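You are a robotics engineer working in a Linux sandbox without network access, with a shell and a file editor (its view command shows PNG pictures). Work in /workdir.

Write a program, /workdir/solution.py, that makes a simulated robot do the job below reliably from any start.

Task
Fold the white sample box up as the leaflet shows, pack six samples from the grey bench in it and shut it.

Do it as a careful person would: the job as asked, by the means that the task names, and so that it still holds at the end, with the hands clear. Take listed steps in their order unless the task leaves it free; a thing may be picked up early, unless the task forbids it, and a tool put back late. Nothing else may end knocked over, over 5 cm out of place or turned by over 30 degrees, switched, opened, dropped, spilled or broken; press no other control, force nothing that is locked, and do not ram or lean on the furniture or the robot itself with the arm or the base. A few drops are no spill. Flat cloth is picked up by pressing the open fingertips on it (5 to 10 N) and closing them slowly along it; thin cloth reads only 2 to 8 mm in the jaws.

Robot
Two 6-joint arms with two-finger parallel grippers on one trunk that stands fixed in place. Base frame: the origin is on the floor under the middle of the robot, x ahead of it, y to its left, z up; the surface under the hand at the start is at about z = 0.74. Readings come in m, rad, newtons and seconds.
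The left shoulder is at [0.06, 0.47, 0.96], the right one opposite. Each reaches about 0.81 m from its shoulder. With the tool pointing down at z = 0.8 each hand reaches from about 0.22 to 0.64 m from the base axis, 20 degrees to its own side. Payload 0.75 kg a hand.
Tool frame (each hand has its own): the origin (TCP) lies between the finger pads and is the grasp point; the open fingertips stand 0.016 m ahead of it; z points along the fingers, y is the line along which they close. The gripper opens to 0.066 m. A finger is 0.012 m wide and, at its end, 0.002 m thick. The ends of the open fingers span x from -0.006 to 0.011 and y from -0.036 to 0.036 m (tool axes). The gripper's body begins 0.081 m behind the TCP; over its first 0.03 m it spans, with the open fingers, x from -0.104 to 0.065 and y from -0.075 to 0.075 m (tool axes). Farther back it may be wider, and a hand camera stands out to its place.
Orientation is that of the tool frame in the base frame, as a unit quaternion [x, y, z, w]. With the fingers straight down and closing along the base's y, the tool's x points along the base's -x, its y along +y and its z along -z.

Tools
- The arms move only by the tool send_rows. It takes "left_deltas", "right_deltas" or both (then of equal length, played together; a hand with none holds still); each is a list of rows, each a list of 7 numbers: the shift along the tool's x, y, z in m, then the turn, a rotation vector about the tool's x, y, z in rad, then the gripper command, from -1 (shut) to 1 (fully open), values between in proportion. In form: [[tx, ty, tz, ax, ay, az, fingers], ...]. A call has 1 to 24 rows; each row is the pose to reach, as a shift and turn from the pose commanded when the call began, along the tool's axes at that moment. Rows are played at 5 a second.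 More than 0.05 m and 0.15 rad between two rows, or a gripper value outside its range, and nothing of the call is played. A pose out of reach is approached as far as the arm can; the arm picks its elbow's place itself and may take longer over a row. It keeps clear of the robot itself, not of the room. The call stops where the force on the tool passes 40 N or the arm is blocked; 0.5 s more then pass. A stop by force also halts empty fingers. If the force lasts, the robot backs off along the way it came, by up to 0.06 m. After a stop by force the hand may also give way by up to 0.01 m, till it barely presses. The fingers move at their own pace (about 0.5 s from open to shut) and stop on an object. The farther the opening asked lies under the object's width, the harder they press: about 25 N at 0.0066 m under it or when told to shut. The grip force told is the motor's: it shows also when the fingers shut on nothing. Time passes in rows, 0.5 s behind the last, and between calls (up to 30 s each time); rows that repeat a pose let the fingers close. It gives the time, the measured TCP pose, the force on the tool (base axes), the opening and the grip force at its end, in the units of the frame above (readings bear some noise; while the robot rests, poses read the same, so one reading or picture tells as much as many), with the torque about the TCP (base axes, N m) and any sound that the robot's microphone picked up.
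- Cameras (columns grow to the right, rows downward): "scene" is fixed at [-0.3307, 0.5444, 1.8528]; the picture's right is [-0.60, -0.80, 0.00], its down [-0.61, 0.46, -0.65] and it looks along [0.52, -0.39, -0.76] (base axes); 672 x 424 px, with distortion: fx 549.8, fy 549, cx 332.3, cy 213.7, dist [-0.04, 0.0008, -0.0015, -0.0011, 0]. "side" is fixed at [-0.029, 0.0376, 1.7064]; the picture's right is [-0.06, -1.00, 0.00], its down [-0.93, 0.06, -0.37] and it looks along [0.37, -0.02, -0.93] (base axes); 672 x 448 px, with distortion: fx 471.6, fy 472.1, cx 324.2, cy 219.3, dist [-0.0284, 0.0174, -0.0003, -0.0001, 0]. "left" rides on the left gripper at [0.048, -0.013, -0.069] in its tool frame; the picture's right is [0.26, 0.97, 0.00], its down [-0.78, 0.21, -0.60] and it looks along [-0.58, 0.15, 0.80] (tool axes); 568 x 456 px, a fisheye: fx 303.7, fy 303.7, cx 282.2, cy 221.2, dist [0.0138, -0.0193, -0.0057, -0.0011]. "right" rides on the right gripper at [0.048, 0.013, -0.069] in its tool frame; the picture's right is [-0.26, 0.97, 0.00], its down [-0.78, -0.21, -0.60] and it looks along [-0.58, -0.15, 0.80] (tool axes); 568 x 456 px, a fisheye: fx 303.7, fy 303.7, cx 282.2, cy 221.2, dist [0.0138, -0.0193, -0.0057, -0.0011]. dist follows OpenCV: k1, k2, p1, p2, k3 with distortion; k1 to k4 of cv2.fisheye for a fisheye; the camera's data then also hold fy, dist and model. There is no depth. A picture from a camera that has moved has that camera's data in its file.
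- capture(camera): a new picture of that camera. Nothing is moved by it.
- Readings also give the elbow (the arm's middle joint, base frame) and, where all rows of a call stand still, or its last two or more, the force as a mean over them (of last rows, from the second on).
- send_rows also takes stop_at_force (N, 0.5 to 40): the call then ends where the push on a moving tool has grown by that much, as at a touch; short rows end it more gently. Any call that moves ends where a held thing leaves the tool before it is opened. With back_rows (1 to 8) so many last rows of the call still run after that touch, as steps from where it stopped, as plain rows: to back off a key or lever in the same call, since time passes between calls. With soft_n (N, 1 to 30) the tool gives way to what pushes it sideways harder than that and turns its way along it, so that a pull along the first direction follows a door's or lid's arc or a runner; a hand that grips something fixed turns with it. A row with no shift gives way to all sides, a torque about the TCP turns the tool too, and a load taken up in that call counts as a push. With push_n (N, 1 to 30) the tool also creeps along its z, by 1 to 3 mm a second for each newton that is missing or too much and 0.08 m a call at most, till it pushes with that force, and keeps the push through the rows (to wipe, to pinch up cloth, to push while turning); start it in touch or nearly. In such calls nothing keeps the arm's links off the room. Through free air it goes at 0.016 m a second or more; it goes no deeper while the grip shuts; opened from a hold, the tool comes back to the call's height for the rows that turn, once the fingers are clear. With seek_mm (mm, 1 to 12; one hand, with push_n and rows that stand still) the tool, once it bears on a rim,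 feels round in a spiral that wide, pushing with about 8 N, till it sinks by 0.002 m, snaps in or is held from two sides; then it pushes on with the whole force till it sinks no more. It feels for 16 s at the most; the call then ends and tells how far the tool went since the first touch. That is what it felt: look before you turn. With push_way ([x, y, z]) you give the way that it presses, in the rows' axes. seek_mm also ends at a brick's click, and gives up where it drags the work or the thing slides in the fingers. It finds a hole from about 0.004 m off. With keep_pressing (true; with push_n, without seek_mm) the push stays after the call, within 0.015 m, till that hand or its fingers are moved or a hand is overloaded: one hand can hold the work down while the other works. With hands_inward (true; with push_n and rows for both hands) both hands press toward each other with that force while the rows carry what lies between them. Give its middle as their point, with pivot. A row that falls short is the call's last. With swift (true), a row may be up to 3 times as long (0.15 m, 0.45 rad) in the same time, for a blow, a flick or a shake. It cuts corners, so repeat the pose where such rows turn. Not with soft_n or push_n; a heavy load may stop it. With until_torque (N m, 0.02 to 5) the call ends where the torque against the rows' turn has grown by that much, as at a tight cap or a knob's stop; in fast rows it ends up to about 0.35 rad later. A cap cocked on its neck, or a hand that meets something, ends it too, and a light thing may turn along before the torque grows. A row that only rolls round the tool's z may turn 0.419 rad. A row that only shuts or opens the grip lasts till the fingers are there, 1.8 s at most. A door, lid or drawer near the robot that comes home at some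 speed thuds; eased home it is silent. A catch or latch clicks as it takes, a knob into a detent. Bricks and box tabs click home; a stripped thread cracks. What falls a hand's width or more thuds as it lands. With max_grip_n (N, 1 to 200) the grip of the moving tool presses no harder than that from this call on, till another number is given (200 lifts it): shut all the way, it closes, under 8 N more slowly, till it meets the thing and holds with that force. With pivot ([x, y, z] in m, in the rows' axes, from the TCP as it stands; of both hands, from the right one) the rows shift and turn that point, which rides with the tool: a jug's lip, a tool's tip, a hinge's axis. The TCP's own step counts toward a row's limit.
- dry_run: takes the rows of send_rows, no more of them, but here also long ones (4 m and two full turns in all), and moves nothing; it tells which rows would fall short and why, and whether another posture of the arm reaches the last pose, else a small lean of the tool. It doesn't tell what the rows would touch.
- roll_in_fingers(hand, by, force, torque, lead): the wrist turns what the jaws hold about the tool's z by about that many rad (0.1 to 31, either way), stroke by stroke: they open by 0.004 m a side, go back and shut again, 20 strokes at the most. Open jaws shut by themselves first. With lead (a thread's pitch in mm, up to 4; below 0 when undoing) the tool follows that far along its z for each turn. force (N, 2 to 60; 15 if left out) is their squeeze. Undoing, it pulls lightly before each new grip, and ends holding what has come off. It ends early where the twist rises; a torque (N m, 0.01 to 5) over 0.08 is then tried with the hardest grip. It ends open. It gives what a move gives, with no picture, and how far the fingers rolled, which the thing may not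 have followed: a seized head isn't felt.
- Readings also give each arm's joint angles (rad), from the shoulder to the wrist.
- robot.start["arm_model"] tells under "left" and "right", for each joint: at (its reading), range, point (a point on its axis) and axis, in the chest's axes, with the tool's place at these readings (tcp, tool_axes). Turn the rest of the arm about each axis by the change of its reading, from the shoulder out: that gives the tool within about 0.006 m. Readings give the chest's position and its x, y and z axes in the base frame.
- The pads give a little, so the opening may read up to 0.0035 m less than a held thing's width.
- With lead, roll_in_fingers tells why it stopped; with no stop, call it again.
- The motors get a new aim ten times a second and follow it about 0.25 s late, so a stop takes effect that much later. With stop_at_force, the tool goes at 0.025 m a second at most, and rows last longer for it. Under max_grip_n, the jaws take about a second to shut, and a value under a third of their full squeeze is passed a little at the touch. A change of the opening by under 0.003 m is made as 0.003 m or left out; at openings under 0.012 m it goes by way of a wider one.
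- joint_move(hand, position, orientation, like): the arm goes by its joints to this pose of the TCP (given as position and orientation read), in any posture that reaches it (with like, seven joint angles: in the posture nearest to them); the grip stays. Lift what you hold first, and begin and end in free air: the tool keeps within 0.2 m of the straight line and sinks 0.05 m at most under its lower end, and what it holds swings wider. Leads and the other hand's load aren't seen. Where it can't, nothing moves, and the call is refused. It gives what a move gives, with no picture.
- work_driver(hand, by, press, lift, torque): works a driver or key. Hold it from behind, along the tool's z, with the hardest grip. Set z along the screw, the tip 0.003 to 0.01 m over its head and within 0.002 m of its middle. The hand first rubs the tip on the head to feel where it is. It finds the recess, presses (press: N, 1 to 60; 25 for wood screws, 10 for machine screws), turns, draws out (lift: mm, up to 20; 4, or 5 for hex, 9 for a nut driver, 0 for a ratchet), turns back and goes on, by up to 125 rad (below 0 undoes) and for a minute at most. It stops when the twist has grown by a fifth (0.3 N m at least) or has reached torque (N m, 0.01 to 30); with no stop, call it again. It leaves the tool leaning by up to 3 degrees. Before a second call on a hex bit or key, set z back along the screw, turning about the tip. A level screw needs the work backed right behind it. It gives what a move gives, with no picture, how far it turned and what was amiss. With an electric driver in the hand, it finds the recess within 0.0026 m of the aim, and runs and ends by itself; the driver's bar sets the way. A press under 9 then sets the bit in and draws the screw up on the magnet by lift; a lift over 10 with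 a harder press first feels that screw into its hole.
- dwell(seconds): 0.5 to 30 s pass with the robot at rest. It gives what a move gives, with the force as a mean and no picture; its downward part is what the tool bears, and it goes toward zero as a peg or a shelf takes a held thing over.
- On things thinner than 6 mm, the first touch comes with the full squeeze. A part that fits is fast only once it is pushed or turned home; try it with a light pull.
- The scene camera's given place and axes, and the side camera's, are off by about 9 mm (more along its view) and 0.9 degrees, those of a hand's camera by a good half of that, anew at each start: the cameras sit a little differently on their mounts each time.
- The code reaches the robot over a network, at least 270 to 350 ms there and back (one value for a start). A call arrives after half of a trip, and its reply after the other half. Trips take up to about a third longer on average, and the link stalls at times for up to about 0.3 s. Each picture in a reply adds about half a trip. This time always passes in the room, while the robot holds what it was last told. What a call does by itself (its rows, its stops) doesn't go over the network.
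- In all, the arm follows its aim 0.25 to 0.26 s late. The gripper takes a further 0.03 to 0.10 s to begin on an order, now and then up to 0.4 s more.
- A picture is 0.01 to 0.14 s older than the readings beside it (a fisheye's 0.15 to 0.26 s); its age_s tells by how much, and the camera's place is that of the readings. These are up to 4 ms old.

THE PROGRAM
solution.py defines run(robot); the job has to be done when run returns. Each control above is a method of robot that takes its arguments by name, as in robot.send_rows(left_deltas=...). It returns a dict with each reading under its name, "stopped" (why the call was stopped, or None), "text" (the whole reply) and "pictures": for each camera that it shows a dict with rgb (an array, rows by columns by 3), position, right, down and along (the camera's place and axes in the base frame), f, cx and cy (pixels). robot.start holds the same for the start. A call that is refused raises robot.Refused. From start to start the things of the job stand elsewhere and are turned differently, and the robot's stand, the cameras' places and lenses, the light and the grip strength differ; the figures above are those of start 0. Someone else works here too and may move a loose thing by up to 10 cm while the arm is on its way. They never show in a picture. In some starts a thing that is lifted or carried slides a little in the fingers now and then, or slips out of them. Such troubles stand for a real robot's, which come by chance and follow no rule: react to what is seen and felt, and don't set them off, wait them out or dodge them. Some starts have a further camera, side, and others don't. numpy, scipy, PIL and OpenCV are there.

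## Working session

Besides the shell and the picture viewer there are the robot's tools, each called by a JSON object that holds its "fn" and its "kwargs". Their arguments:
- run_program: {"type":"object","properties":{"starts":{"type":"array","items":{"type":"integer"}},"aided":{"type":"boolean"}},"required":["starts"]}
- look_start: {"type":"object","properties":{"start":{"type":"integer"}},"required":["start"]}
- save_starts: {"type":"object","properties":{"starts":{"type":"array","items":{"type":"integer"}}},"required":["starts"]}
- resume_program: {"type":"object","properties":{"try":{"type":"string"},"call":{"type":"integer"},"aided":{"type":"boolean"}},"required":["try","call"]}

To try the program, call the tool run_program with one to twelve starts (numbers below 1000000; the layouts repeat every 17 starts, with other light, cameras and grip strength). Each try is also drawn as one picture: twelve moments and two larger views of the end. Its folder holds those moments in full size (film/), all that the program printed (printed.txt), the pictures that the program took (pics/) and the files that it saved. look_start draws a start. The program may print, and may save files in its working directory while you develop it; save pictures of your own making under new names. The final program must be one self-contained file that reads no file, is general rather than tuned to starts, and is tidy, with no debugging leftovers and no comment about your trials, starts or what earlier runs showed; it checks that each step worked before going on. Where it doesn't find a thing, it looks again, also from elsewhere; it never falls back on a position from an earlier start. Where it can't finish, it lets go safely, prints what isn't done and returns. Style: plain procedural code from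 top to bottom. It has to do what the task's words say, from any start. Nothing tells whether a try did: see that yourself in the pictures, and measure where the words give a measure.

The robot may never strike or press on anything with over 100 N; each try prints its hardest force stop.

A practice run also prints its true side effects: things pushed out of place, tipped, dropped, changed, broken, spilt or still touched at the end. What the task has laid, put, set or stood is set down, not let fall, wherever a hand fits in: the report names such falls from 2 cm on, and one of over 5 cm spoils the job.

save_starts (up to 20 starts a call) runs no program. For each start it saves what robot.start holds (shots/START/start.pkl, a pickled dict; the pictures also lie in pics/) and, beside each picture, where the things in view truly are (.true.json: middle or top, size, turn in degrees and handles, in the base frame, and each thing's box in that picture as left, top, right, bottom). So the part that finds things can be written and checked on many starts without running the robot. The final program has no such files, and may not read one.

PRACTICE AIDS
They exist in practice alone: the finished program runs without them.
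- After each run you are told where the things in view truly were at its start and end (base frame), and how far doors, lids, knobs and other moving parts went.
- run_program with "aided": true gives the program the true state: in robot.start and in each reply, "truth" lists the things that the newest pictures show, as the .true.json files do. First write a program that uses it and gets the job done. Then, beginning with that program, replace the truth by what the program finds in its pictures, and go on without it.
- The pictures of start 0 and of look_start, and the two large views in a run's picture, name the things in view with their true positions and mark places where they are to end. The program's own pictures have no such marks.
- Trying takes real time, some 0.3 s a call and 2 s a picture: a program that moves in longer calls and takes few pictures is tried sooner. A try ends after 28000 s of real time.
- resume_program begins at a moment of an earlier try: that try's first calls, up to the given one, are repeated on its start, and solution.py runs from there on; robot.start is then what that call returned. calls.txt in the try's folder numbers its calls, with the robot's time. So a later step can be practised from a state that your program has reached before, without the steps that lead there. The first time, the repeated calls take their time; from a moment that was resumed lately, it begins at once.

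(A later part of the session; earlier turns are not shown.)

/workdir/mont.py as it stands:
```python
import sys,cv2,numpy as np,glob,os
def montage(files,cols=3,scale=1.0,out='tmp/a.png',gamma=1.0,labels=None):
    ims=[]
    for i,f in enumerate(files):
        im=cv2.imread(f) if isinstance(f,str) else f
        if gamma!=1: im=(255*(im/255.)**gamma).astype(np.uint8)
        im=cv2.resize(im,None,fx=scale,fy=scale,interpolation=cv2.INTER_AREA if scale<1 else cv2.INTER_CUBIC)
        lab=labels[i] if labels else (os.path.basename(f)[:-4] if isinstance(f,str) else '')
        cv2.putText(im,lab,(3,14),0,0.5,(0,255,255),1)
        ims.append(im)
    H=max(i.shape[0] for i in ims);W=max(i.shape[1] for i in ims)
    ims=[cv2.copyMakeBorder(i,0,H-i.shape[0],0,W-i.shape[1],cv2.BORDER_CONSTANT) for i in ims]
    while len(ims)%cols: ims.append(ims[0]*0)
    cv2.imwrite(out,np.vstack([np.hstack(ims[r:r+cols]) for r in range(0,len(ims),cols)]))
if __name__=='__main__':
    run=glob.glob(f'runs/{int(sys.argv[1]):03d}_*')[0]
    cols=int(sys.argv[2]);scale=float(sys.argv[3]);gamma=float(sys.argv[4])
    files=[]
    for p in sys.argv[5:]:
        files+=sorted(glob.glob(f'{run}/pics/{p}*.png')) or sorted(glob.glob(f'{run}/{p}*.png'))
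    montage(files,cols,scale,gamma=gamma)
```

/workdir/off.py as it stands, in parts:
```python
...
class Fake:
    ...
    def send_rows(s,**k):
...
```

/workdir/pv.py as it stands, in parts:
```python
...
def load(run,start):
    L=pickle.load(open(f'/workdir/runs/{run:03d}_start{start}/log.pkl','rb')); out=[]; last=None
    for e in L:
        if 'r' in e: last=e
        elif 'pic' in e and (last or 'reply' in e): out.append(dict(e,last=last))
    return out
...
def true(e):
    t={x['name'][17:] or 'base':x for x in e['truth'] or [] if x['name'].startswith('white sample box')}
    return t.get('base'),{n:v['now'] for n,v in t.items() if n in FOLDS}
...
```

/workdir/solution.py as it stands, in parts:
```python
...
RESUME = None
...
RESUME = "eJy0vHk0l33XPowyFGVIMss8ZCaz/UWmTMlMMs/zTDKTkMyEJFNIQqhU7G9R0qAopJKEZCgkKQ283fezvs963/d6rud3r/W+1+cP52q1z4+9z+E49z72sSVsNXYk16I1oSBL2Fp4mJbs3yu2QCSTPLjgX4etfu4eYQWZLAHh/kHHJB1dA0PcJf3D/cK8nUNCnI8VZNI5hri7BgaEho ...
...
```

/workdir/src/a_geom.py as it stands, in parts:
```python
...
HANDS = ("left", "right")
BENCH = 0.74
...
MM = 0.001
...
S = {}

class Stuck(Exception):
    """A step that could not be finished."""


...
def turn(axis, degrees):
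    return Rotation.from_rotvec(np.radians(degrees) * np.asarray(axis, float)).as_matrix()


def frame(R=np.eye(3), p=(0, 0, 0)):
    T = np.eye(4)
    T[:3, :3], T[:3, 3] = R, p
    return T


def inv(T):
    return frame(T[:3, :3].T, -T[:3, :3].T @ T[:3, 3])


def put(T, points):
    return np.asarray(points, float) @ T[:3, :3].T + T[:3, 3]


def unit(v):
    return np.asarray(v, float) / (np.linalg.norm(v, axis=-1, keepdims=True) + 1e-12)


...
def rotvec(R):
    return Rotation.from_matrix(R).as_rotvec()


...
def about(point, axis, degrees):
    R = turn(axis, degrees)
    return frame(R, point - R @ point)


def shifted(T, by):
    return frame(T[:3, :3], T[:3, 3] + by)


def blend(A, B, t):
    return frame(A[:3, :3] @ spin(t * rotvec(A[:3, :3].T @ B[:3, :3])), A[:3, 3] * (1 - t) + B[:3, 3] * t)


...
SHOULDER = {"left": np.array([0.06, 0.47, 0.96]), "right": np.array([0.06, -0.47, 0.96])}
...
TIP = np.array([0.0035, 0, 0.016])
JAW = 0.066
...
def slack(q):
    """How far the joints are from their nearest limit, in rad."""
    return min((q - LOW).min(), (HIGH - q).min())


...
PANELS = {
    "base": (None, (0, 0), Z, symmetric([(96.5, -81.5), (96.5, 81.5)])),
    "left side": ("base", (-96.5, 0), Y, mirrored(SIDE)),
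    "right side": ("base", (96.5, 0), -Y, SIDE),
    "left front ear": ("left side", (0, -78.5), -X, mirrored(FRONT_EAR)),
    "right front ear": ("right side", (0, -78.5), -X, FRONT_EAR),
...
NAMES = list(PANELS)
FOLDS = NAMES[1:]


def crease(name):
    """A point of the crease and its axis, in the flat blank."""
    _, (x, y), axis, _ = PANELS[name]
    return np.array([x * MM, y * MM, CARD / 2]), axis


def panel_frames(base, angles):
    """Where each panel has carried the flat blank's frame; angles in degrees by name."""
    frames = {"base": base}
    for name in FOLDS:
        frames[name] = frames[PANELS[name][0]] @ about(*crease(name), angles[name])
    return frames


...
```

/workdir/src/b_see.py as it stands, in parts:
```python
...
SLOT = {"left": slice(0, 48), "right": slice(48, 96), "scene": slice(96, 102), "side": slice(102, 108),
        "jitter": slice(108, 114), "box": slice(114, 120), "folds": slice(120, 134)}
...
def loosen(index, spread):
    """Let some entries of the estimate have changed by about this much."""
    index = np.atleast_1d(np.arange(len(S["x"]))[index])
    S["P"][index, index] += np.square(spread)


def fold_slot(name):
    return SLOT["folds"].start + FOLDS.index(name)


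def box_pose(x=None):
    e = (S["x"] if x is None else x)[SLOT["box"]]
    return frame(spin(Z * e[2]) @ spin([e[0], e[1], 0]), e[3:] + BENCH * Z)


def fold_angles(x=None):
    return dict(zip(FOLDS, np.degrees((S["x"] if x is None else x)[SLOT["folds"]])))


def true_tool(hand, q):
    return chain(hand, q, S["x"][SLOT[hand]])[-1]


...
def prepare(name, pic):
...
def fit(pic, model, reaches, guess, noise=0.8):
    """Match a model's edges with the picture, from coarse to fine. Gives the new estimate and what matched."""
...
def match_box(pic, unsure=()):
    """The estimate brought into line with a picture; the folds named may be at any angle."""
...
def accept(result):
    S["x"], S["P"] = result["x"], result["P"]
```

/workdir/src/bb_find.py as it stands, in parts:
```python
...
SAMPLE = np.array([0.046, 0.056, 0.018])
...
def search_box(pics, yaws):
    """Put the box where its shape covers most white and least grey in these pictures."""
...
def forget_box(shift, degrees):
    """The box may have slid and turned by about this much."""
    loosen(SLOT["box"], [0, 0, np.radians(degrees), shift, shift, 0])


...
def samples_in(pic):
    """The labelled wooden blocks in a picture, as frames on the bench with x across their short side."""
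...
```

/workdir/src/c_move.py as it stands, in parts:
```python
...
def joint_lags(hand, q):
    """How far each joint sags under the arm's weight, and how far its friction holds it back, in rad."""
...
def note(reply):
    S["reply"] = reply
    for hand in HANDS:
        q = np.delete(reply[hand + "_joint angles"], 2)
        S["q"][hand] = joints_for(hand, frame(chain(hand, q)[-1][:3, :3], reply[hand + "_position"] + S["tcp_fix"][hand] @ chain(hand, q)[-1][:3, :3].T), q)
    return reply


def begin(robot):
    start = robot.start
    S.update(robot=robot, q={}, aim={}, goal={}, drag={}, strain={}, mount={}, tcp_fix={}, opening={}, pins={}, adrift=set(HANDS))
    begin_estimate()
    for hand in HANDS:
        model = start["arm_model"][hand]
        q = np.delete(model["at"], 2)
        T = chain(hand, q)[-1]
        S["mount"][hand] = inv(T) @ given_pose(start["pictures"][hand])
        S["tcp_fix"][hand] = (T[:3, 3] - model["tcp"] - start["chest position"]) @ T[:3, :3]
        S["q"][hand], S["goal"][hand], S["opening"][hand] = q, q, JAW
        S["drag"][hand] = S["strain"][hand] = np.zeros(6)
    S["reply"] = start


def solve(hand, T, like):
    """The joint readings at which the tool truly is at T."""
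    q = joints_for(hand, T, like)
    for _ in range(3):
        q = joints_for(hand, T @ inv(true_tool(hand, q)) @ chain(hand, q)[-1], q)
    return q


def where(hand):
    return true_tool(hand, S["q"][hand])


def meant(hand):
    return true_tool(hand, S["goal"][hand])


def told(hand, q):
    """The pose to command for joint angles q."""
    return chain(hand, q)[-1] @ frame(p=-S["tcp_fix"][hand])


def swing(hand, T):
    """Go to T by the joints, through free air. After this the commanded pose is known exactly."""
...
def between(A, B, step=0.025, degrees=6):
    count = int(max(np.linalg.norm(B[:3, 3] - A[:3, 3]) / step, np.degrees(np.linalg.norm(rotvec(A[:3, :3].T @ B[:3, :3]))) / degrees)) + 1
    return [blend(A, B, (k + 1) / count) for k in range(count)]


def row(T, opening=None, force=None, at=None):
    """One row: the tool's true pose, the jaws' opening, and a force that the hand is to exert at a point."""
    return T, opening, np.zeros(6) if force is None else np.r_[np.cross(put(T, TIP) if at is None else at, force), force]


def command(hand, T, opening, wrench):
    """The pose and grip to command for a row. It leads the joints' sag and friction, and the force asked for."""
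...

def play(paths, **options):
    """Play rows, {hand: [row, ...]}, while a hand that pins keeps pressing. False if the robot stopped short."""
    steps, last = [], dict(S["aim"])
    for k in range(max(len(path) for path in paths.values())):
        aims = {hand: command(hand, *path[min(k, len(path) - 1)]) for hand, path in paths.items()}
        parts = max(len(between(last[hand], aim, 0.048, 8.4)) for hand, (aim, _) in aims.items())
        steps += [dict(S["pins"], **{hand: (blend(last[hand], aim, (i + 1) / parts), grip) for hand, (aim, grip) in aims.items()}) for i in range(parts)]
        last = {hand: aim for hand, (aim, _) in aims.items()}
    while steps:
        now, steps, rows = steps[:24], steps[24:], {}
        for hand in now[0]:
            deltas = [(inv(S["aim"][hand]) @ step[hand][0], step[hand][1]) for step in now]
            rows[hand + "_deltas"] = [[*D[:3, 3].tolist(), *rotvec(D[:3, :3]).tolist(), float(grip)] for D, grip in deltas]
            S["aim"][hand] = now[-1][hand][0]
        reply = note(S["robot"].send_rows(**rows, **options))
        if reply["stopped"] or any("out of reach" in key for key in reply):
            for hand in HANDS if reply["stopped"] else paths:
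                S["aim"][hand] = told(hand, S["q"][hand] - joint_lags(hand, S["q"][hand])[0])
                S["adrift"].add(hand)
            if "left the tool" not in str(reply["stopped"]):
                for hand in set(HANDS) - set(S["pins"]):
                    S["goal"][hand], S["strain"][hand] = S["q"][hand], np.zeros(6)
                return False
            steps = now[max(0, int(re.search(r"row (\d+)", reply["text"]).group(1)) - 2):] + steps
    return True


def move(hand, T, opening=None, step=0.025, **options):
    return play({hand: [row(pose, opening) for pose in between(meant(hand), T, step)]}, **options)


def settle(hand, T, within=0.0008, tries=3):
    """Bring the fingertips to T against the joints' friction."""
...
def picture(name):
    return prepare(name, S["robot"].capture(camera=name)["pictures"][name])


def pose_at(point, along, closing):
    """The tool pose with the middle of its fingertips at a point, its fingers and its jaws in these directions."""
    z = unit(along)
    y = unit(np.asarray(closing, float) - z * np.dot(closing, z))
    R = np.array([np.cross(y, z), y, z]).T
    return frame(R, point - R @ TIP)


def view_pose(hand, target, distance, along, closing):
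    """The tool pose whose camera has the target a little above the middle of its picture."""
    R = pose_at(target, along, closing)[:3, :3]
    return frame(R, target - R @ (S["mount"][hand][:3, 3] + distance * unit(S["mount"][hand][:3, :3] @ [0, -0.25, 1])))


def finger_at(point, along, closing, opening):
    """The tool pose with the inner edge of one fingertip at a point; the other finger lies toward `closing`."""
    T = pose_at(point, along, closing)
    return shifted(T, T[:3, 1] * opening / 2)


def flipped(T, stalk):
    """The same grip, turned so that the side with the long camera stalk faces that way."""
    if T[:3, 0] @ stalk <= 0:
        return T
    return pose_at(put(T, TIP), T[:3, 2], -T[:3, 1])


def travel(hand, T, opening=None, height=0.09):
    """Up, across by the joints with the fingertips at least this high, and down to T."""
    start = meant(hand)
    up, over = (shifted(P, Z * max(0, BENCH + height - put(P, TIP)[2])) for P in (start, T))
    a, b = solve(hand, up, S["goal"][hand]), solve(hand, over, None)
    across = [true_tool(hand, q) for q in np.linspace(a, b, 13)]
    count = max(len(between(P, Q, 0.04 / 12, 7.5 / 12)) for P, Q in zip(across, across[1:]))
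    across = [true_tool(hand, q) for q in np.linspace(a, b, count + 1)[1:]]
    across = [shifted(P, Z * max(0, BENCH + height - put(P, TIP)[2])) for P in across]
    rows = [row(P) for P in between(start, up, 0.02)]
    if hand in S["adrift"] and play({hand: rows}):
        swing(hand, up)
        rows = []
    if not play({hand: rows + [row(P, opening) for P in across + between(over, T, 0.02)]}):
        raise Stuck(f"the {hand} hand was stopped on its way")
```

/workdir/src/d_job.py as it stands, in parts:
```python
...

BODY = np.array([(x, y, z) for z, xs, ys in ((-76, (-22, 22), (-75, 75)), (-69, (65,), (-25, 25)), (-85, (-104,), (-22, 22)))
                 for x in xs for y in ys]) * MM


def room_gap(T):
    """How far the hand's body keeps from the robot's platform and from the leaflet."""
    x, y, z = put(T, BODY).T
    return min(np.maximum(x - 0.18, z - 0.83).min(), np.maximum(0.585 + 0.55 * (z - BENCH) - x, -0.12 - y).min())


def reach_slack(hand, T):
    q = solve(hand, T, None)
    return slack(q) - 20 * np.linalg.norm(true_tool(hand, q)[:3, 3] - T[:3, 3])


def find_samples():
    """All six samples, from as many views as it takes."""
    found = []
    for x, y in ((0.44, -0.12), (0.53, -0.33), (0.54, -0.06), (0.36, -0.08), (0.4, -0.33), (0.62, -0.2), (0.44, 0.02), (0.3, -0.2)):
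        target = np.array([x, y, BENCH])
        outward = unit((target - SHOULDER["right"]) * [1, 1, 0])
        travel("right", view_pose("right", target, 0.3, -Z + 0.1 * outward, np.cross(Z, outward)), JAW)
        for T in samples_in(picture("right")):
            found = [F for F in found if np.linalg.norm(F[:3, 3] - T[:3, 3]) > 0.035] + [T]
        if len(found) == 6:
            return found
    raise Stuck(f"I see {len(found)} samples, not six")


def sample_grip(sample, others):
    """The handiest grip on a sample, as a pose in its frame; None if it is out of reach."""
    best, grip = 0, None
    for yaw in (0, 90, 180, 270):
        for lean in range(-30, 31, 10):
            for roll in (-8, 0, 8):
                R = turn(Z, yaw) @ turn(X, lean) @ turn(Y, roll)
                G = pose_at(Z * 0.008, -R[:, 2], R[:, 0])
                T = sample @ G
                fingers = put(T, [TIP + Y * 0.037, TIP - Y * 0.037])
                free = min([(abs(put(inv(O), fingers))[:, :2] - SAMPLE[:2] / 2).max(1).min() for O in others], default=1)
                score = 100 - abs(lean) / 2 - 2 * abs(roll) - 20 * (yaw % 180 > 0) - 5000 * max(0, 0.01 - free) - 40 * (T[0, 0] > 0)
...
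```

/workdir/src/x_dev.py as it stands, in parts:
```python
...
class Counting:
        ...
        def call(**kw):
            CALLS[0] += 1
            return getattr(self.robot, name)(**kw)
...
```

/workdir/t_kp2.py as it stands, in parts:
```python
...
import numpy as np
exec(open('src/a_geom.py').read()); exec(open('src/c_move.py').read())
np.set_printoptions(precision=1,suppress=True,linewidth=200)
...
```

```bash
cd /workdir; python3 - <<'E'
import json,glob
for s in range(17):
    f=sorted(glob.glob(f'shots/{s}/pics/*scene.true.json'))[0]
    T=json.load(open(f)); T=T if isinstance(T,list) else T.get('things',T)
    print(s,[(t['name'][:14],[round(v,2) for v in t['centre'][:2]]) for t in T if not t['name'].startswith(('white','sample'))], [ (round(t['centre'][0],2),round(t['centre'][1],2),round(t['yaw'])) for t in T if t['name']=='white sample box'])
E
```

```text
0 [] [(0.42, 0.17, 29)]
1 [] [(0.37, 0.14, 12)]
2 [] [(0.47, 0.24, 31)]
3 [] [(0.45, 0.25, 17)]
4 [] [(0.45, 0.21, -3)]
5 [] [(0.48, 0.18, -28)]
6 [] [(0.41, 0.17, -22)]
7 [] [(0.39, 0.14, 8)]
8 [] [(0.35, 0.28, 10)]
9 [] [(0.43, 0.21, 20)]
10 [] [(0.4, 0.24, -15)]
11 [] [(0.48, 0.23, 1)]
12 [] [(0.53, 0.21, 0)]
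13 [] [(0.5, 0.18, 14)]
14 [] [(0.4, 0.27, -19)]
15 [] [(0.4, 0.19, 28)]
16 [] [(0.4, 0.22, -19)]
```

```bash
cd /workdir
grep -v '^RESUME' runs/037_start7/solution.py | awk '/^def press_over/,/^def on_panel/' | cut -c1-190 | sed -n '6,32p'; grep -h -i "heard" runs/042_start7/printed.txt | cut -c1-100; python3 - <<'E'
import pickle
L=pickle.load(open('/workdir/runs/042_start7/log.pkl','rb'))
for e in L:
    if 'r' in e and 'click' in e['r']['text']: print([ (k,v) for k,v in e['r'].items() if not k.startswith(('left','right','chest','text','truth'))])
E
cat top.py | cut -c1-200
```

```text
    def push(angle, force=0.0, gap=0.0):
        out, origin = box_way(*way), on_box(*point, 1.5)
        reach = np.interp(angle, [70, 100], [min(12, depth * np.sin(np.radians(first)) - 5), 11])
        tip = origin + (ray(out, angle) * depth + ray(out, angle - 90) * 1.5 - ray(out, max(angle, 85)) * reach + out * gap) * MM
        return row(flipped(finger_at(tip, -Z, -out, opening), stalk), opening, ray(out, max(angle, 45) + 90) * force, tip)

    first = fold_angles()[name]
    travel(hand, shifted(push(first, gap=6)[0], Z * 0.04), opening)
    look(hand)
    first = fold_angles()[name]
    rows = [row(P) for P in between(meant(hand), push(first, gap=6)[0], 0.01)] + [push(first, gap=6), push(first, gap=2)]
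    play({hand: rows + [push(angle, min(6, 3 + (angle - first) / 4)) for angle in np.arange(first, 90, 6)]})
    tell("upright", hand)
    play({hand: [push(angle, 5) for angle in np.linspace(90, 135, 10)]})
    for angle, force in ((145, 6), (152, 8), (158, 10), (163, 13), (top, 16)):
        play({hand: [push(angle, force)] * 2})
        tell(f"over {angle} {force}", hand)
    picture(hand)
    rest = 0.6 * (top - 13)
    play({hand: [push(angle, 5 * (angle - rest) / (top - rest)) for angle in np.linspace(top, rest - 10, 10)]})
    set_fold(name, rest, 8)
    forget_box(0.001, 0.5)
    move(hand, shifted(meant(hand), Z * 0.04), step=0.015)
    tell("rest", hand)


# ---------------------------------------------------------------- ears and the double front wall
   ## heard: click, click
[('stopped', None), ('clock', 494.1), ('heard', 'click, click')]
from dev import *
from mont import montage
import sys
ims=[]
L=[int(a) for a in sys.argv[1:]] or range(17)
for s in L:
    p=loadpic(f'shots/{s}/pics/000_side.png') if os.path.exists(f'shots/{s}/pics/000_side.png') else None
    res=0.003
    xs=np.arange(0.95,0.05,-res);ys=np.arange(0.75,-0.65,-res)
    Y,X=np.meshgrid(ys,xs)
    P=np.stack([X,Y,0*X+0.74],-1)
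    out=None
    for n in ('side','scene'):
        p=loadpic(glob.glob(f'shots/{s}/pics/*{n}.png')[0])
        uv=proj(p,P).astype(np.float32)
        im=cv2.remap(p['rgb'][:,:,::-1].copy(),uv[...,0],uv[...,1],cv2.INTER_LINEAR)
        out=im if out is None else np.where(out.max(2,keepdims=True)==0,im,out)
    out=(255*(out/255.)**0.7).astype(np.uint8)
    for x in (0.2,0.4,0.6): cv2.line(out,(0,int((0.95-x)/res)),(999,int((0.95-x)/res)),(0,0,255),1)
    cv2.line(out,(int(0.75/res),0),(int(0.75/res),999),(0,0,255),1)
    ims.append(out)
montage(ims,4,1,labels=[str(s) for s in L])
```

```bash
cd /workdir; python3 top.py && python3 -c "
import cv2; a=cv2.imread('tmp/a.png'); print(a.shape); cv2.imwrite('tmp/a.png',cv2.resize(a,None,fx=0.8,fy=0.8,interpolation=cv2.INTER_AREA))"
```

```text
(1500, 1868, 3)
```

View /workdir/tmp/a.png

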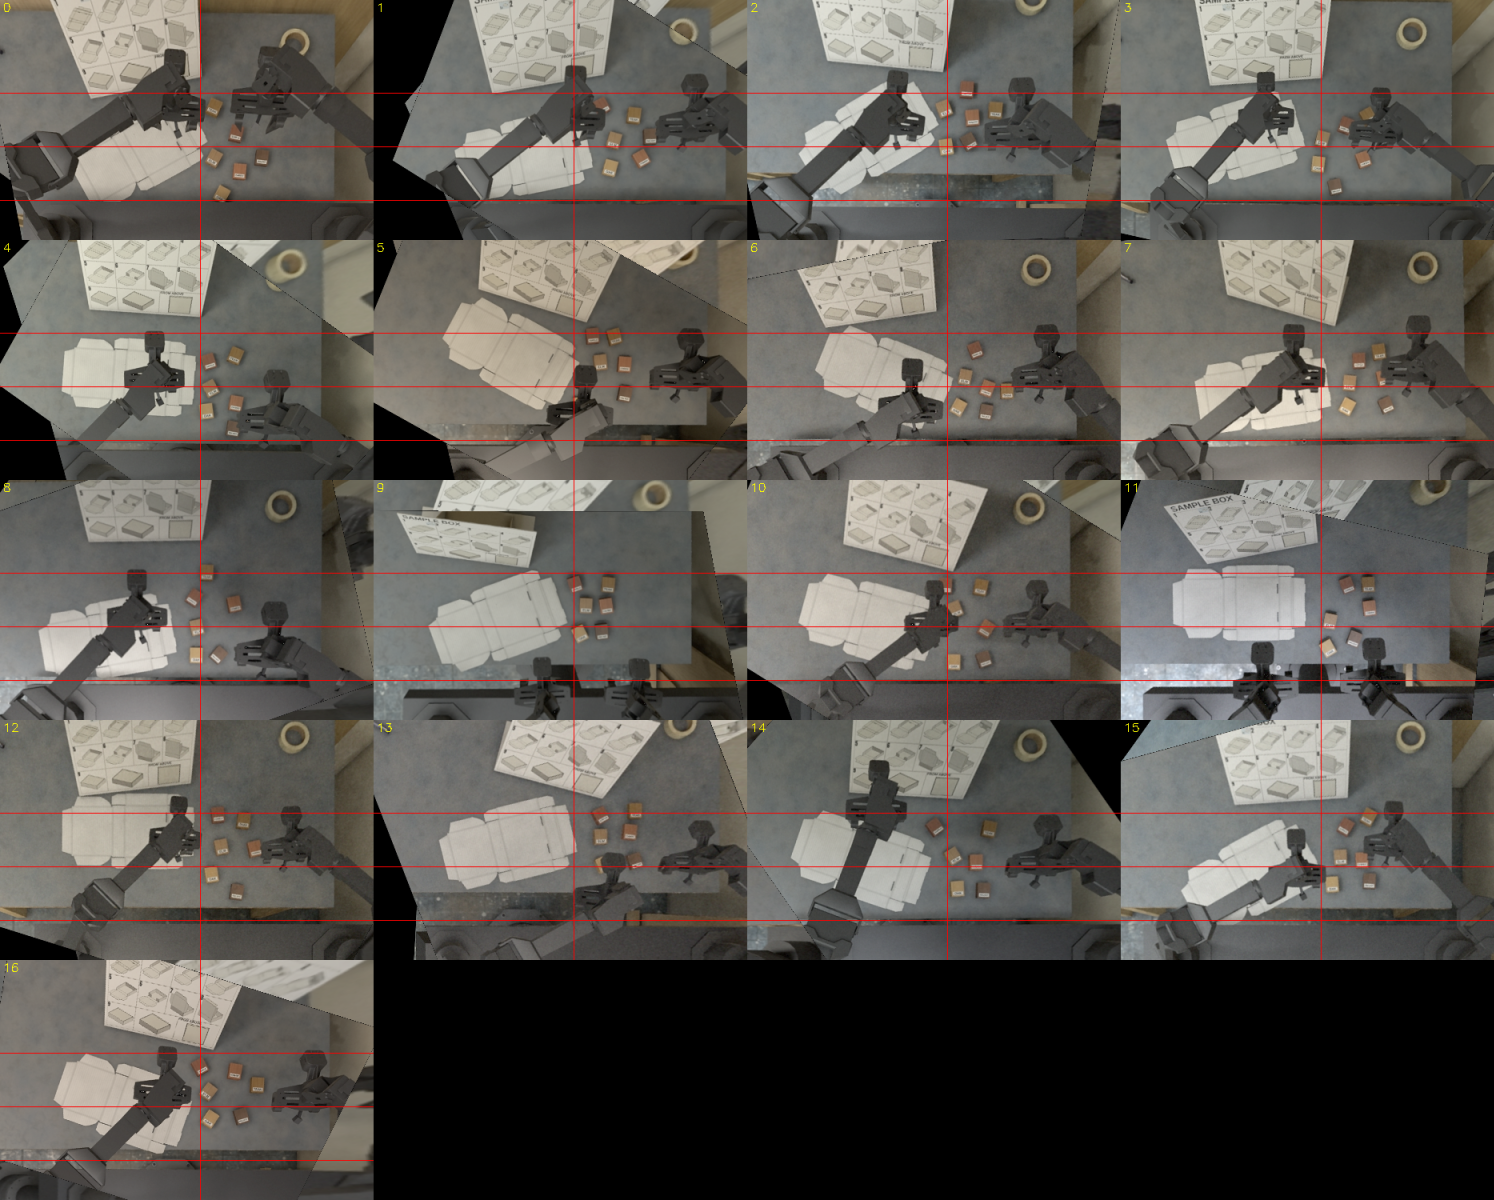

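```bash
cd /workdir; python3 - <<'E'
import re
p='src/a_geom.py'; s=open(p).read()
s=s.replace('''class Stuck(Exception):
    """A step that could not be finished."""
''','''class Setback(Exception):
    """A step did not go as planned."""


def expect(condition, trouble):
    if not condition:
        raise Setback(trouble)
''')
s=s.replace('''FOLDS = NAMES[1:]
''','''FOLDS = NAMES[1:]
SIDES, FRONT_EARS, BACK_EARS, FRONT, LID, WINGS = FOLDS[:2], FOLDS[2:4], FOLDS[4:6], FOLDS[6:9], FOLDS[9:11], FOLDS[11:13]
''')
open(p,'w').write(s)
p='src/c_move.py'; s=open(p).read()
s=s.replace('''    S["reply"] = reply
    for hand in HANDS:''','''    S["reply"] = reply
    S["clicks"] += str(reply.get("heard")).count("click")
    for hand in HANDS:''')
s=s.replace("pins={}, adrift=set(HANDS))","pins={}, adrift=set(HANDS), clicks=0)")
a=s.index('def play('); b=s.index('def move(')
s=s[:a]+'''BODY = np.array([(x, y, z) for z, xs, ys in ((-76, (-22, 22), (-75, 75)), (-69, (65,), (-25, 25)), (-85, (-104,), (-22, 22)))
                 for x in xs for y in ys]) * MM


def body_gap(T):
    """How far the hand's body keeps from the bench and from the robot's platform."""
    x, _, z = put(T, BODY).T
    return min((z - BENCH).min(), np.maximum(x - 0.18, z - 0.83).min())


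def play(paths, **options):
    """Play rows, {hand: [row, ...]}, while a hand that pins keeps pressing."""
    expect(all(body_gap(T) > min(0.004, body_gap(meant(hand)) - 0.002) for hand in paths for T, _, _ in paths[hand]), "a hand would come too low")
    steps, last = [], dict(S["aim"])
    for k in range(max(len(path) for path in paths.values())):
        aims = {hand: command(hand, *path[min(k, len(path) - 1)]) for hand, path in paths.items()}
        parts = max(len(between(last[hand], aim, 0.048, 8.4)) for hand, (aim, _) in aims.items())
        steps += [dict(S["pins"], **{hand: (blend(last[hand], aim, (i + 1) / parts), grip) for hand, (aim, grip) in aims.items()}) for i in range(parts)]
        last = {hand: aim for hand, (aim, _) in aims.items()}
    while steps:
        now, steps, rows = steps[:24], steps[24:], {}
        for hand in now[0]:
            deltas = [(inv(S["aim"][hand]) @ step[hand][0], step[hand][1]) for step in now]
            rows[hand + "_deltas"] = [[*D[:3, 3].tolist(), *rotvec(D[:3, :3]).tolist(), float(grip)] for D, grip in deltas]
            S["aim"][hand] = now[-1][hand][0]
        reply = note(S["robot"].send_rows(**rows, **options))
        if reply["stopped"] or any("out of reach" in key for key in reply):
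            for hand in HANDS if reply["stopped"] else paths:
                S["aim"][hand] = told(hand, S["q"][hand] - joint_lags(hand, S["q"][hand])[0])
                S["adrift"].add(hand)
            if "left the tool" not in str(reply["stopped"]):
                for hand in HANDS:
                    S["goal"][hand], S["strain"][hand] = S["q"][hand], np.zeros(6)
                raise Setback(reply["stopped"] or "a pose was out of reach")
            steps = now[max(0, int(re.search(r"row (\\d+)", reply["text"]).group(1)) - 2):] + steps


def stages(*stops, step=5):
    """Even steps through a list of tuples of numbers."""
    return [p for a, b in zip(stops, stops[1:]) for p in np.linspace(a, b, int(abs(np.subtract(b, a)).max() / step) + 2)[1:]]


'''+s[b:]
s=s.replace('''def move(hand, T, opening=None, step=0.025, **options):
    return play({hand: [row(pose, opening) for pose in between(meant(hand), T, step)]}, **options)
''','''def toward(hand, T, opening=None, step=0.01):
    """Rows that lead straight to T."""
    return [row(P, opening) for P in between(meant(hand), T, step)]


def move(hand, T, opening=None, step=0.02):
    play({hand: toward(hand, T, opening, step)})
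''')
s=s.replace('''    if hand in S["adrift"] and play({hand: rows}):
        swing(hand, up)
        rows = []
    if not play({hand: rows + [row(P, opening) for P in across + between(over, T, 0.02)]}):
        raise Stuck(f"the {hand} hand was stopped on its way")
''','''    if hand in S["adrift"]:
        play({hand: rows})
        swing(hand, up)
        rows = []
    play({hand: rows + [row(P, opening) for P in across + between(over, T, 0.02)]})


def own_side(hand):
    return np.sign(SHOULDER[hand][1])


def outward(hand, point):
    """The level direction from a hand's shoulder to a point."""
    return unit((point - SHOULDER[hand]) * [1, 1, 0])


def reach_slack(hand, T):
    q = solve(hand, T, None)
    return slack(q) - 20 * np.linalg.norm(true_tool(hand, q)[:3, 3] - T[:3, 3])


def withdraw(hand, height=0.09):
    travel(hand, pose_at([0.33, 0.38 * own_side(hand), 0.98], -Z, Y), height=height)


def keep_pressing(hand):
    """From now on this hand's last row is repeated in every call."""
    S["pins"][hand] = S["aim"][hand], 2 * S["opening"][hand] / JAW - 1


def let_go(hand, back=0.03):
    """Stop pressing, loosen the grip and draw the fingers back the way they point."""
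    S["pins"].pop(hand, None)
    T, width = meant(hand), S["reply"][hand + "_width"]
    loose = min(JAW, width + 0.012) if S["opening"][hand] < width - 0.001 else None
    rows = [row(T)] * 2 + [row(T, loose)] * 3 * (loose is not None)
    play({hand: rows + [row(P) for P in between(T, T @ frame(p=-Z * back), 0.012)]}, max_grip_n=200)
''')
open(p,'w').write(s)
E
cat > src/d_look.py <<'E'


# ---------------------------------------------------------------- looking at the box

def on_box(x, y, z=0):
    return put(box_pose(), np.array([x, y, z]) * MM)


def box_way(x, y, z=0):
    return box_pose()[:3, :3] @ unit([x, y, z])


def ray(out, degrees):
    """The direction that many degrees up and over from `out`."""
    return out * np.cos(np.radians(degrees)) + Z * np.sin(np.radians(degrees))


def angle_of(name):
    return fold_angles()[name]


def panel(name, changes=()):
    """The frame of a panel, with some folds at other angles."""
    return panel_frames(box_pose(), dict(fold_angles(), **dict(changes)))[name]


def on_panel(name, x, y, changes=()):
    """Where a point of the blank's underside (mm) is, and the direction in which its panel folds."""
    T = panel(name, changes)
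    return put(T, [x * MM, y * MM, 0]), T[:3, 2]


def set_fold(name, degrees, spread):
    i = fold_slot(name)
    S["x"][i], S["P"][i], S["P"][:, i] = np.radians(degrees), 0, 0
    loosen(i, np.radians(spread))


def set_box(T, shift, degrees):
    S["x"][SLOT["box"]] = [0, 0, rotvec(T[:3, :3])[2], *T[:2, 3], 0]
    forget_box(shift, degrees)


def look(camera, unsure=()):
    """Take a picture and bring the estimate into line with it. The folds named may stand at any angle."""
    pic = picture(camera)
    result = match_box(pic, unsure)
    good = result["good"]
    if good.sum() >= 25 and good.mean() > 0.35:
        accept(result)
    else:
        expect(len(good) < 80, "the box is not as I expected it")
    return pic


def inspect(hand, x, y, unsure=(), distance=0.23, height=0.09):
    """Look at this part of the box from above, as steeply as the arm's reach allows."""
    target = on_box(x, y, 20)
    out = outward(hand, target)
    poses = (view_pose(hand, target, distance, -Z + lean * out, np.cross(Z, out)) for lean in np.arange(-0.2, 1.5, 0.1))
    T = next((T for T in poses if reach_slack(hand, T) > 0.25), None)
    expect(T is not None, "the box is out of reach")
    travel(hand, T, JAW, height)
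    return look(hand, unsure)


def find_box():
    """Search the whole bench for the box."""
    search_box([picture(name) for name in S["robot"].start["pictures"]], range(-60, 61, 4))


def survey(again):
    """Find the blank, and learn from it where the hands and cameras truly are."""
    if not again:
        for hand in HANDS:
            pic = prepare(hand, S["robot"].start["pictures"][hand])
            accept(fit(pic, finger_edges, (20, 12, 6, 3, 3), S["x"], 1))
            swing(hand, where(hand))
        withdraw("right")
        find_box()
    for target, along, closing in (((0, 0), (0, 0, -1), Y), ((0, 30), (0, -0.3, -1), X), ((-20, 20), (0.4, 0, -1), X + Y), ((0, 0), (0, -0.2, -1), Y - X)):
        travel("left", view_pose("left", on_box(*target), 0.21, along, closing))
        look("left")
    withdraw("left")
    for along, closing in (((0.3, 0.6, -1), Y - X), ((0.2, 0.7, -1), Y), ((0.3, 0.4, -1), 0.3 * Y - X)):
        T = view_pose("right", on_box(0, -110), 0.25, along, closing)
        while reach_slack("right", T) < 0.1:
            T = shifted(T, -0.02 * outward("right", T[:3, 3]))
        travel("right", T)
        look("right")
E
cat > src/e_samples.py <<'E'


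# ---------------------------------------------------------------- samples

def leaflet_gap(T):
    """How far the hand's body keeps from where the leaflet may stand."""
    x, y, z = put(T, BODY).T
    return np.maximum(0.585 + 0.55 * (z - BENCH) - x, -0.12 - y).min()


def merge(known, seen):
    return [F for F in known if all(np.linalg.norm(F[:3, 3] - T[:3, 3]) > 0.035 for T in seen)] + seen


def find_samples(count=6):
    """That many samples on the bench, from as many views as it takes."""
    found = []
    for x, y in ((0.44, -0.12), (0.53, -0.33), (0.54, -0.06), (0.36, -0.08), (0.4, -0.33), (0.62, -0.2), (0.44, 0.02), (0.3, -0.2)):
        target = np.array([x, y, BENCH])
        out = outward("right", target)
        travel("right", view_pose("right", target, 0.3, -Z + 0.1 * out, np.cross(Z, out)), JAW)
        found = merge(found, samples_in(picture("right")))
        if len(found) == count:
            return found
    raise Setback(f"I see {len(found)} samples on the bench, not {count}")


def sample_grip(sample, others, height):
    """The handiest grip on a sample, as a pose in its frame; None if it is out of reach."""
    best, grip = 0, None
    for yaw in (0, 90, 180, 270):
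        for lean in range(-30, 31, 10):
            for roll in (-8, 0, 8):
                R = turn(Z, yaw) @ turn(X, lean) @ turn(Y, roll)
                G = pose_at(Z * height, -R[:, 2], R[:, 0])
                T = sample @ G
                fingers = put(T, [TIP + Y * 0.037, TIP - Y * 0.037])
                free = min([(abs(put(inv(O), fingers))[:, :2] - SAMPLE[:2] / 2).max(1).min() for O in others], default=1)
                score = 100 - abs(lean) / 2 - 2 * abs(roll) - 20 * (yaw % 180 > 0) - 5000 * max(0, 0.01 - free) - 40 * (T[0, 0] > 0)
                if score > best and min(body_gap(T), leaflet_gap(T)) > 0.015 and reach_slack("right", T) > 0.08:
                    best, grip = score, G
    return grip


def holding():
    return 0.038 < S["reply"]["right_width"] < 0.06 and S["reply"]["right_grasp_force"] > 5


def pick(sample, grip):
    """Take a sample with the right hand, after a last look at it. False if it has gone or was missed."""
    travel("right", shifted(sample @ grip, Z * 0.06), JAW, 0.07)
    seen = [T for T in samples_in(picture("right")) if np.linalg.norm(T[:3, 3] - sample[:3, 3]) < 0.03]
    if not seen:
        return False
    T = S["taken"] = (seen[0] if seen[0][:3, 0] @ sample[:3, 0] > 0 else seen[0] @ frame(turn(Z, 180))) @ grip
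    play({"right": toward("right", shifted(T, Z * 0.025), step=0.015) + [row(shifted(T, Z * up)) for up in (0.018, 0.011, 0.005, 0, 0)]})
    settle("right", T, 0.0015, 2)
    play({"right": [row(T, 0)] * 4})
    if not holding():
        play({"right": [row(T, JAW)] * 2})
    return holding()


def set_down(T, height):
    """Carry the held sample to a tool pose and let go. False if it was lost on the way."""
    travel("right", shifted(T, Z * 0.012), height=height)
    held, width = holding(), S["reply"]["right_width"]
    if held:
        play({"right": [row(shifted(T, Z * 0.005)), row(T), row(T, force=-3 * Z), row(T, force=-3 * Z)] + [row(T, min(JAW, width + 0.01))] * 3})
    return held


def park(sample, others):
    """Move a sample to a free spot on the right. Gives its new place, or None if it has to be looked for again."""
    grip = sample_grip(sample, others, 0.008)
    if grip is None:
        out = outward("right", sample[:3, 3])
        T = pose_at(sample[:3, 3] + Z * (SAMPLE[2] + 0.004), out - Z, np.cross(Z, out))
        travel("right", shifted(T, Z * 0.015), 0.016)
        slide({"right": T}, frame(p=-out * 0.08), 7)
    elif pick(sample, grip):
        spots = [frame(turn(Z, yaw), [x, y, BENCH]) for y in (-0.375, -0.295) for x in (0.59, 0.51, 0.43, 0.35) for yaw in (0, 180, 90, 270)]
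        place = next((P for P in spots if all(np.linalg.norm(P[:3, 3] - T[:3, 3]) > 0.072 for T in others)
                      and reach_slack("right", P @ grip) > 0.1 and (P @ grip)[0, 0] < 0.5), None)
        expect(place is not None, "there is no room to put a sample aside")
        if set_down(place @ grip, 0.045):
            return place
    return None


def clear_bench(again):
    """Put the samples aside, so that the box can come to where both hands reach it."""
    samples = find_samples()
    for _ in range(20):
        samples.sort(key=lambda T: np.linalg.norm(T[:3, 3] - [0.4, -0.35, BENCH]))
        todo = [T for T in samples if T[1, 3] > -0.28]
        if not todo:
            S["samples"] = samples
            return
        others = [T for T in samples if T is not todo[0]]
        place = park(todo[0], others)
        samples = find_samples() if place is None else others + [place]
    raise Setback("the samples could not be put aside")
E
cat > src/f_tray.py <<'E'


# ---------------------------------------------------------------- holding and sliding the box

def slide(poses, motion, press):
    """Press fingertips on something, {hand: pose}, and carry them through a motion along the bench."""
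    count = max(len(between(T, motion @ T, 0.012, 2.5)) for T in poses.values())
    paths = {}
    for hand, A in poses.items():
        B = motion @ A
        way = unit(B[:3, 3] - A[:3, 3])
        rows = [row(blend(meant(hand), A, t)) for t in (0.3, 0.55, 0.75, 0.9, 1)] + [row(A, force=-Z * press * k) for k in (0.5, 1, 1)]
        rows += [row(blend(A, B, t), force=(0.4 * way - Z) * press) for t in np.linspace(0, 1, count + 1)[1:]]
        paths[hand] = rows + [row(B, force=(0.4 * way - Z) * press)] * 2 + [row(B, force=-Z * press)] + [row(shifted(B, Z * up)) for up in (0, 0.01, 0.025)]
    play(paths)


def tips_on(hand, x, y, lean):
    """Both fingertips on the flat card, with the hand leaning toward its shoulder."""
    point = on_box(x, y, 3 + 5 * np.sin(np.radians(lean)))
    out = outward(hand, point)
    return pose_at(point, ray(out, lean - 90), np.cross(Z, out))


def shift_box(x, y):
    """Slide the box square to the robot, with its base's middle at x, y. Turning it takes both hands."""
    for _ in range(5):
        centre = on_box(0, 0)
        if abs(box_way(1, 0)[1]) < 0.04 and np.linalg.norm(centre[:2] - [x, y]) < 0.008:
            return
        if centre[1] < 0.14:
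            poses, goal = {"left": tips_on("left", 0, 190, 15), "right": tips_on("right", 0, -45, 38)}, frame(p=[x, y, BENCH])
        else:
            poses, goal = {"left": tips_on("left", 0, 20, 20)}, frame(box_pose()[:3, :3], [min(x, centre[0]), 0.115, BENCH])
        for hand, T in poses.items():
            travel(hand, shifted(T, Z * 0.03), JAW)
        look("left")
        slide(poses, goal @ inv(box_pose()), 10)
        set_box(goal, 0.008, 3)
        withdraw("right")
        inspect("left", 0, 30)
    raise Setback("the box would not slide into place")


def pin(hand, x, y, z, lean, press, opening=0.06, stalk=-1, roll=0):
    """Hold the card down with the fingertips; the hand leans toward its own side."""
    def pose():
        side = own_side(hand)
        along = turn(box_way(0, 1), roll) @ turn(box_way(-side, 0), lean) @ -Z
        return flipped(pose_at(on_box(x, y, z + 5 * np.sin(np.radians(lean))), along, box_way(1, 0)), stalk * side * Y)

    if hand not in S["pins"]:
        travel(hand, shifted(pose(), Z * 0.02), opening)
        look(hand)
        play({hand: toward(hand, pose(), step=0.006) + [row(pose(), force=-Z * press * k) for k in (0.3, 0.6, 1)]})
        keep_pressing(hand)


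def unpin(hand):
    del S["pins"][hand]
    T = meant(hand)
    play({hand: [row(T, force=-Z * 8), row(T)] + [row(shifted(T, Z * up)) for up in (0.008, 0.02)]})


# ---------------------------------------------------------------- the sides

STARTED = 9


def rub_up(hand, name, edge, hinge, top, stalk, lean=0, follow=0.6):
    """Carry a point of a panel's free edge up about a crease by `top` degrees, and down again.

    The jaws shut with little force, so that one fingertip bears steadily on the edge."""
    width = 0.048

    def rub(angle, opening=0.0, lift=0.0, down=0.0):
        out, pivot = box_way(*np.subtract(edge, hinge)), on_box(*hinge, 1.5)
        tip = on_panel(name, *edge)[0]
        tip[2] = max(tip[2] - 0.008, BENCH + (0.1 + 5 * np.sin(np.radians(lean))) * MM) + lift * MM
        force = (ray(out, angle + 90) * min(angle / 12, 1) * 0.25 / ((tip - pivot) @ out) - ray(out, angle) * 5) * (opening == 0)
        tip, R = put(about(pivot, np.cross(out, Z), angle), tip), turn(np.cross(out, Z), follow * angle)
        T = flipped(finger_at(tip, R @ turn(box_way(-own_side(hand), 0), lean) @ ray(out, 263), R @ -out, width), stalk)
        return row(T, opening, force - Z * down, tip)

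    wide = width + 0.008
    travel(hand, *rub(0, wide, 30)[:2], height=0.07)
    look(hand)
    hover = rub(0, wide, 5)[0]
    move(hand, hover, step=0.01)
    settle(hand, hover)
    flat = on_panel(name, *edge)[0][2] < BENCH + 0.004
    play({hand: [rub(0, wide, 2), rub(0, wide)] + [rub(0, wide, down=2 * flat)] * 2})
    play({hand: [rub(0, down=2 * flat)] * 4}, max_grip_n=4)
    if flat:
        play({hand: [rub(0, down=down) for down in (10, 20, 20)]})
    play({hand: [rub(0, down=down * flat) for down in (10, 4, 0)] + [rub(angle) for angle in np.linspace(0, top / 3, 7)[1:]]})
    if S["reply"][hand + "_width"] > 0.004:
        play({hand: [rub(angle) for angle in np.linspace(top / 3, top, 9)[1:]]})
        play({hand: [rub(angle) for angle in np.linspace(top, 2, 10)[1:]]})
    T = meant(hand)
    play({hand: [row(T, JAW)] * 3 + [row(shifted(T, Z * 0.02))]}, max_grip_n=200)
    forget_box(0.002, 1)


def start_sides(again):
    """No finger gets under a flat side. Tip the blank up about each side's crease, which leaves that side raised a little."""
    if min(map(angle_of, SIDES)) < STARTED:
        shift_box(0.418, 0.122)
    if angle_of("left side") < STARTED:
        pin("right", -93, 10, 3, 35, 22, 0, roll=-12)
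        rub_up("left", "right side", (141.4, 60), (-96.5, 60), 40 + 3 * again, Y)
        unpin("right")
        withdraw("right")
        set_fold("left side", 15, 5)
        inspect("left", 0, 0, SIDES)
        expect(angle_of("left side") >= STARTED, "the near side stayed flat")
    if angle_of("right side") < STARTED:
        pin("left", 93, 20, 3, 25, 22, 0)
        rub_up("right", "left side", (-141.4, -55), (96.5, -55), 40 + 3 * again, Y, 25, 0)
        withdraw("right")
        unpin("left")
        set_fold("left side", 30, 10)
        set_fold("right side", 15, 5)
        inspect("left", 0, 0, SIDES)
        expect(angle_of("right side") >= STARTED, "the far side stayed flat")


def press_over(name, press):
    """Push a raised side over, almost flat, with the inner face of one left finger. It springs back to upright."""
    across, opening, top = (1 if "right" in name else -1), 0.05, 166

    def push(angle, force=0.0, gap=0.0):
        out, origin = box_way(across, 0), on_box(96.5 * across, 40, 1.5)
        reach = np.interp(angle, [70, 100], [min(12, 45 * np.sin(np.radians(first)) - 0.5), 11])
        tip = origin + (ray(out, angle) * 45 + ray(out, angle - 90) * 1.5 - ray(out, max(angle, 85)) * reach + out * gap) * MM
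        T = flipped(finger_at(tip, ray(out, np.interp(angle, [30, 90], [262, 269])), -out, opening), Y)
        return row(T, opening, ray(out, np.interp(angle, [15, 40, 60, 180], [175, 150, 155, 270])) * force, tip)

    first = angle_of(name)
    travel("left", shifted(push(first, gap=6)[0], Z * 0.04), opening)
    look("left")
    first = angle_of(name)
    rows = toward("left", push(first, gap=6)[0]) + [push(first, gap=6), push(first, gap=2), push(first, 3), push(first, 6)]
    play({"left": rows + [push(angle, 7) for angle in np.arange(first, 90, 6)]})
    play({"left": [push(angle, 5) for angle in np.linspace(max(first, 90), 135, 10)]})
    play({"left": [push(angle, np.interp(angle, [135, 152, top], [5, 8, press])) for angle in [*np.linspace(139, top, 10), top, top, top]]})
    play({"left": [push(angle, 5 * (angle - 90) / (top - 90)) for angle in np.linspace(top, 80, 10)]})
    move("left", shifted(meant("left"), Z * 0.04), step=0.015)
    set_fold(name, 90, 4)
    for ear in FRONT_EARS + BACK_EARS:
        if PANELS[ear][0] == name:
            set_fold(ear, -39, 5)
    forget_box(0.001, 0.5)


def fold_sides(again):
    for name in SIDES[::-1]:
        if angle_of(name) < 85:
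            pin("right", 0, -65, 3, 38, 25)
            press_over(name, 16 + 3 * again)
    if "right" in S["pins"]:
        unpin("right")
        withdraw("right")
    inspect("left", 0, 0)
    expect(min(map(angle_of, SIDES)) > 84 - 2 * again, "a side does not stand upright")


# ---------------------------------------------------------------- ears and the double front wall

# corners of the last 28 mm of a finger
FINGER = np.array([(3.5 + way * (5 + 0.34 * back), -thick, 16 - back) for back in (0, 28) for way in (-1, 1) for thick in (0.087 * back, 1.5 + 0.45 * back)]) * MM


def sweep_ear(hand, name, top, stalk):
    """Swing an ear in with one fingertip, low down, so that the side stays as it is."""
    across, along = (1 if "right" in name else -1), (1 if "back" in name else -1)
    opening, fingers = 0.05, turn(box_way(-own_side(hand), 0), 26) @ -Z

    def push(angle, force=0.0, gap=0.0):
        spot, inward = on_panel(name, across * 110, along * 123, {name: angle})
        T = finger_at(spot, fingers, box_way(-across, 0), opening)
        corners = put(T, FINGER - Y * opening / 2)
        return row(flipped(shifted(T, -inward * (((corners - spot) @ inward).max() + gap)), stalk * own_side(hand) * Y), opening, inward * force)

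    travel(hand, shifted(push(angle_of(name), gap=0.02)[0], Z * 0.045), opening)
    look(hand)
    first = angle_of(name)
    rows = toward(hand, push(first, gap=0.02)[0], step=0.012) + [push(first, gap=0.01)]
    play({hand: rows + [push(angle, 1.5) for angle in np.arange(first, 60, 8)]})
    play({hand: [push(angle, 1.5) for angle in np.linspace(max(first, 60), top, 12)] + [push(top, 1.5)]})
    play({hand: [push(angle) for angle in np.linspace(top, 85, 5)] + [row(shifted(push(75)[0], Z * up)) for up in (0.015, 0.04)]})
    set_fold(name, 0.55 * top - 4, 5)
    set_fold(PANELS[name][0], angle_of(PANELS[name][0]) - 3, 4)
    forget_box(0.001, 0.5)


def pin_base():
    if "left" not in S["pins"]:
        shift_box(0.415, -0.055)
        pin("left", 0, 45, 3, 40, 25)


def fold_front_ears(again):
    for name in FRONT_EARS:
        if angle_of(name) < 68:
            pin_base()
            sweep_ear("right", name, 150 + 4 * again, -1)
    inspect("right", 0, -90, FRONT_EARS)
    expect(min(map(angle_of, FRONT_EARS)) > 66, "a front ear did not stay in")


def front_state():
    """The front wall's angle, and that of the inner wall against it."""
    return angle_of("front wall"), angle_of("wall top") + angle_of("inner wall")


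def roll_front():
    """Raise the front wall and roll the inner wall over the ears with the leading finger, till the jaws stand astride both."""
    def push(front, roll, force=0.0, gap=0.0):
        out, angle, top = box_way(0, -1), front + roll, np.clip(roll - 13, roll / 2, 90)
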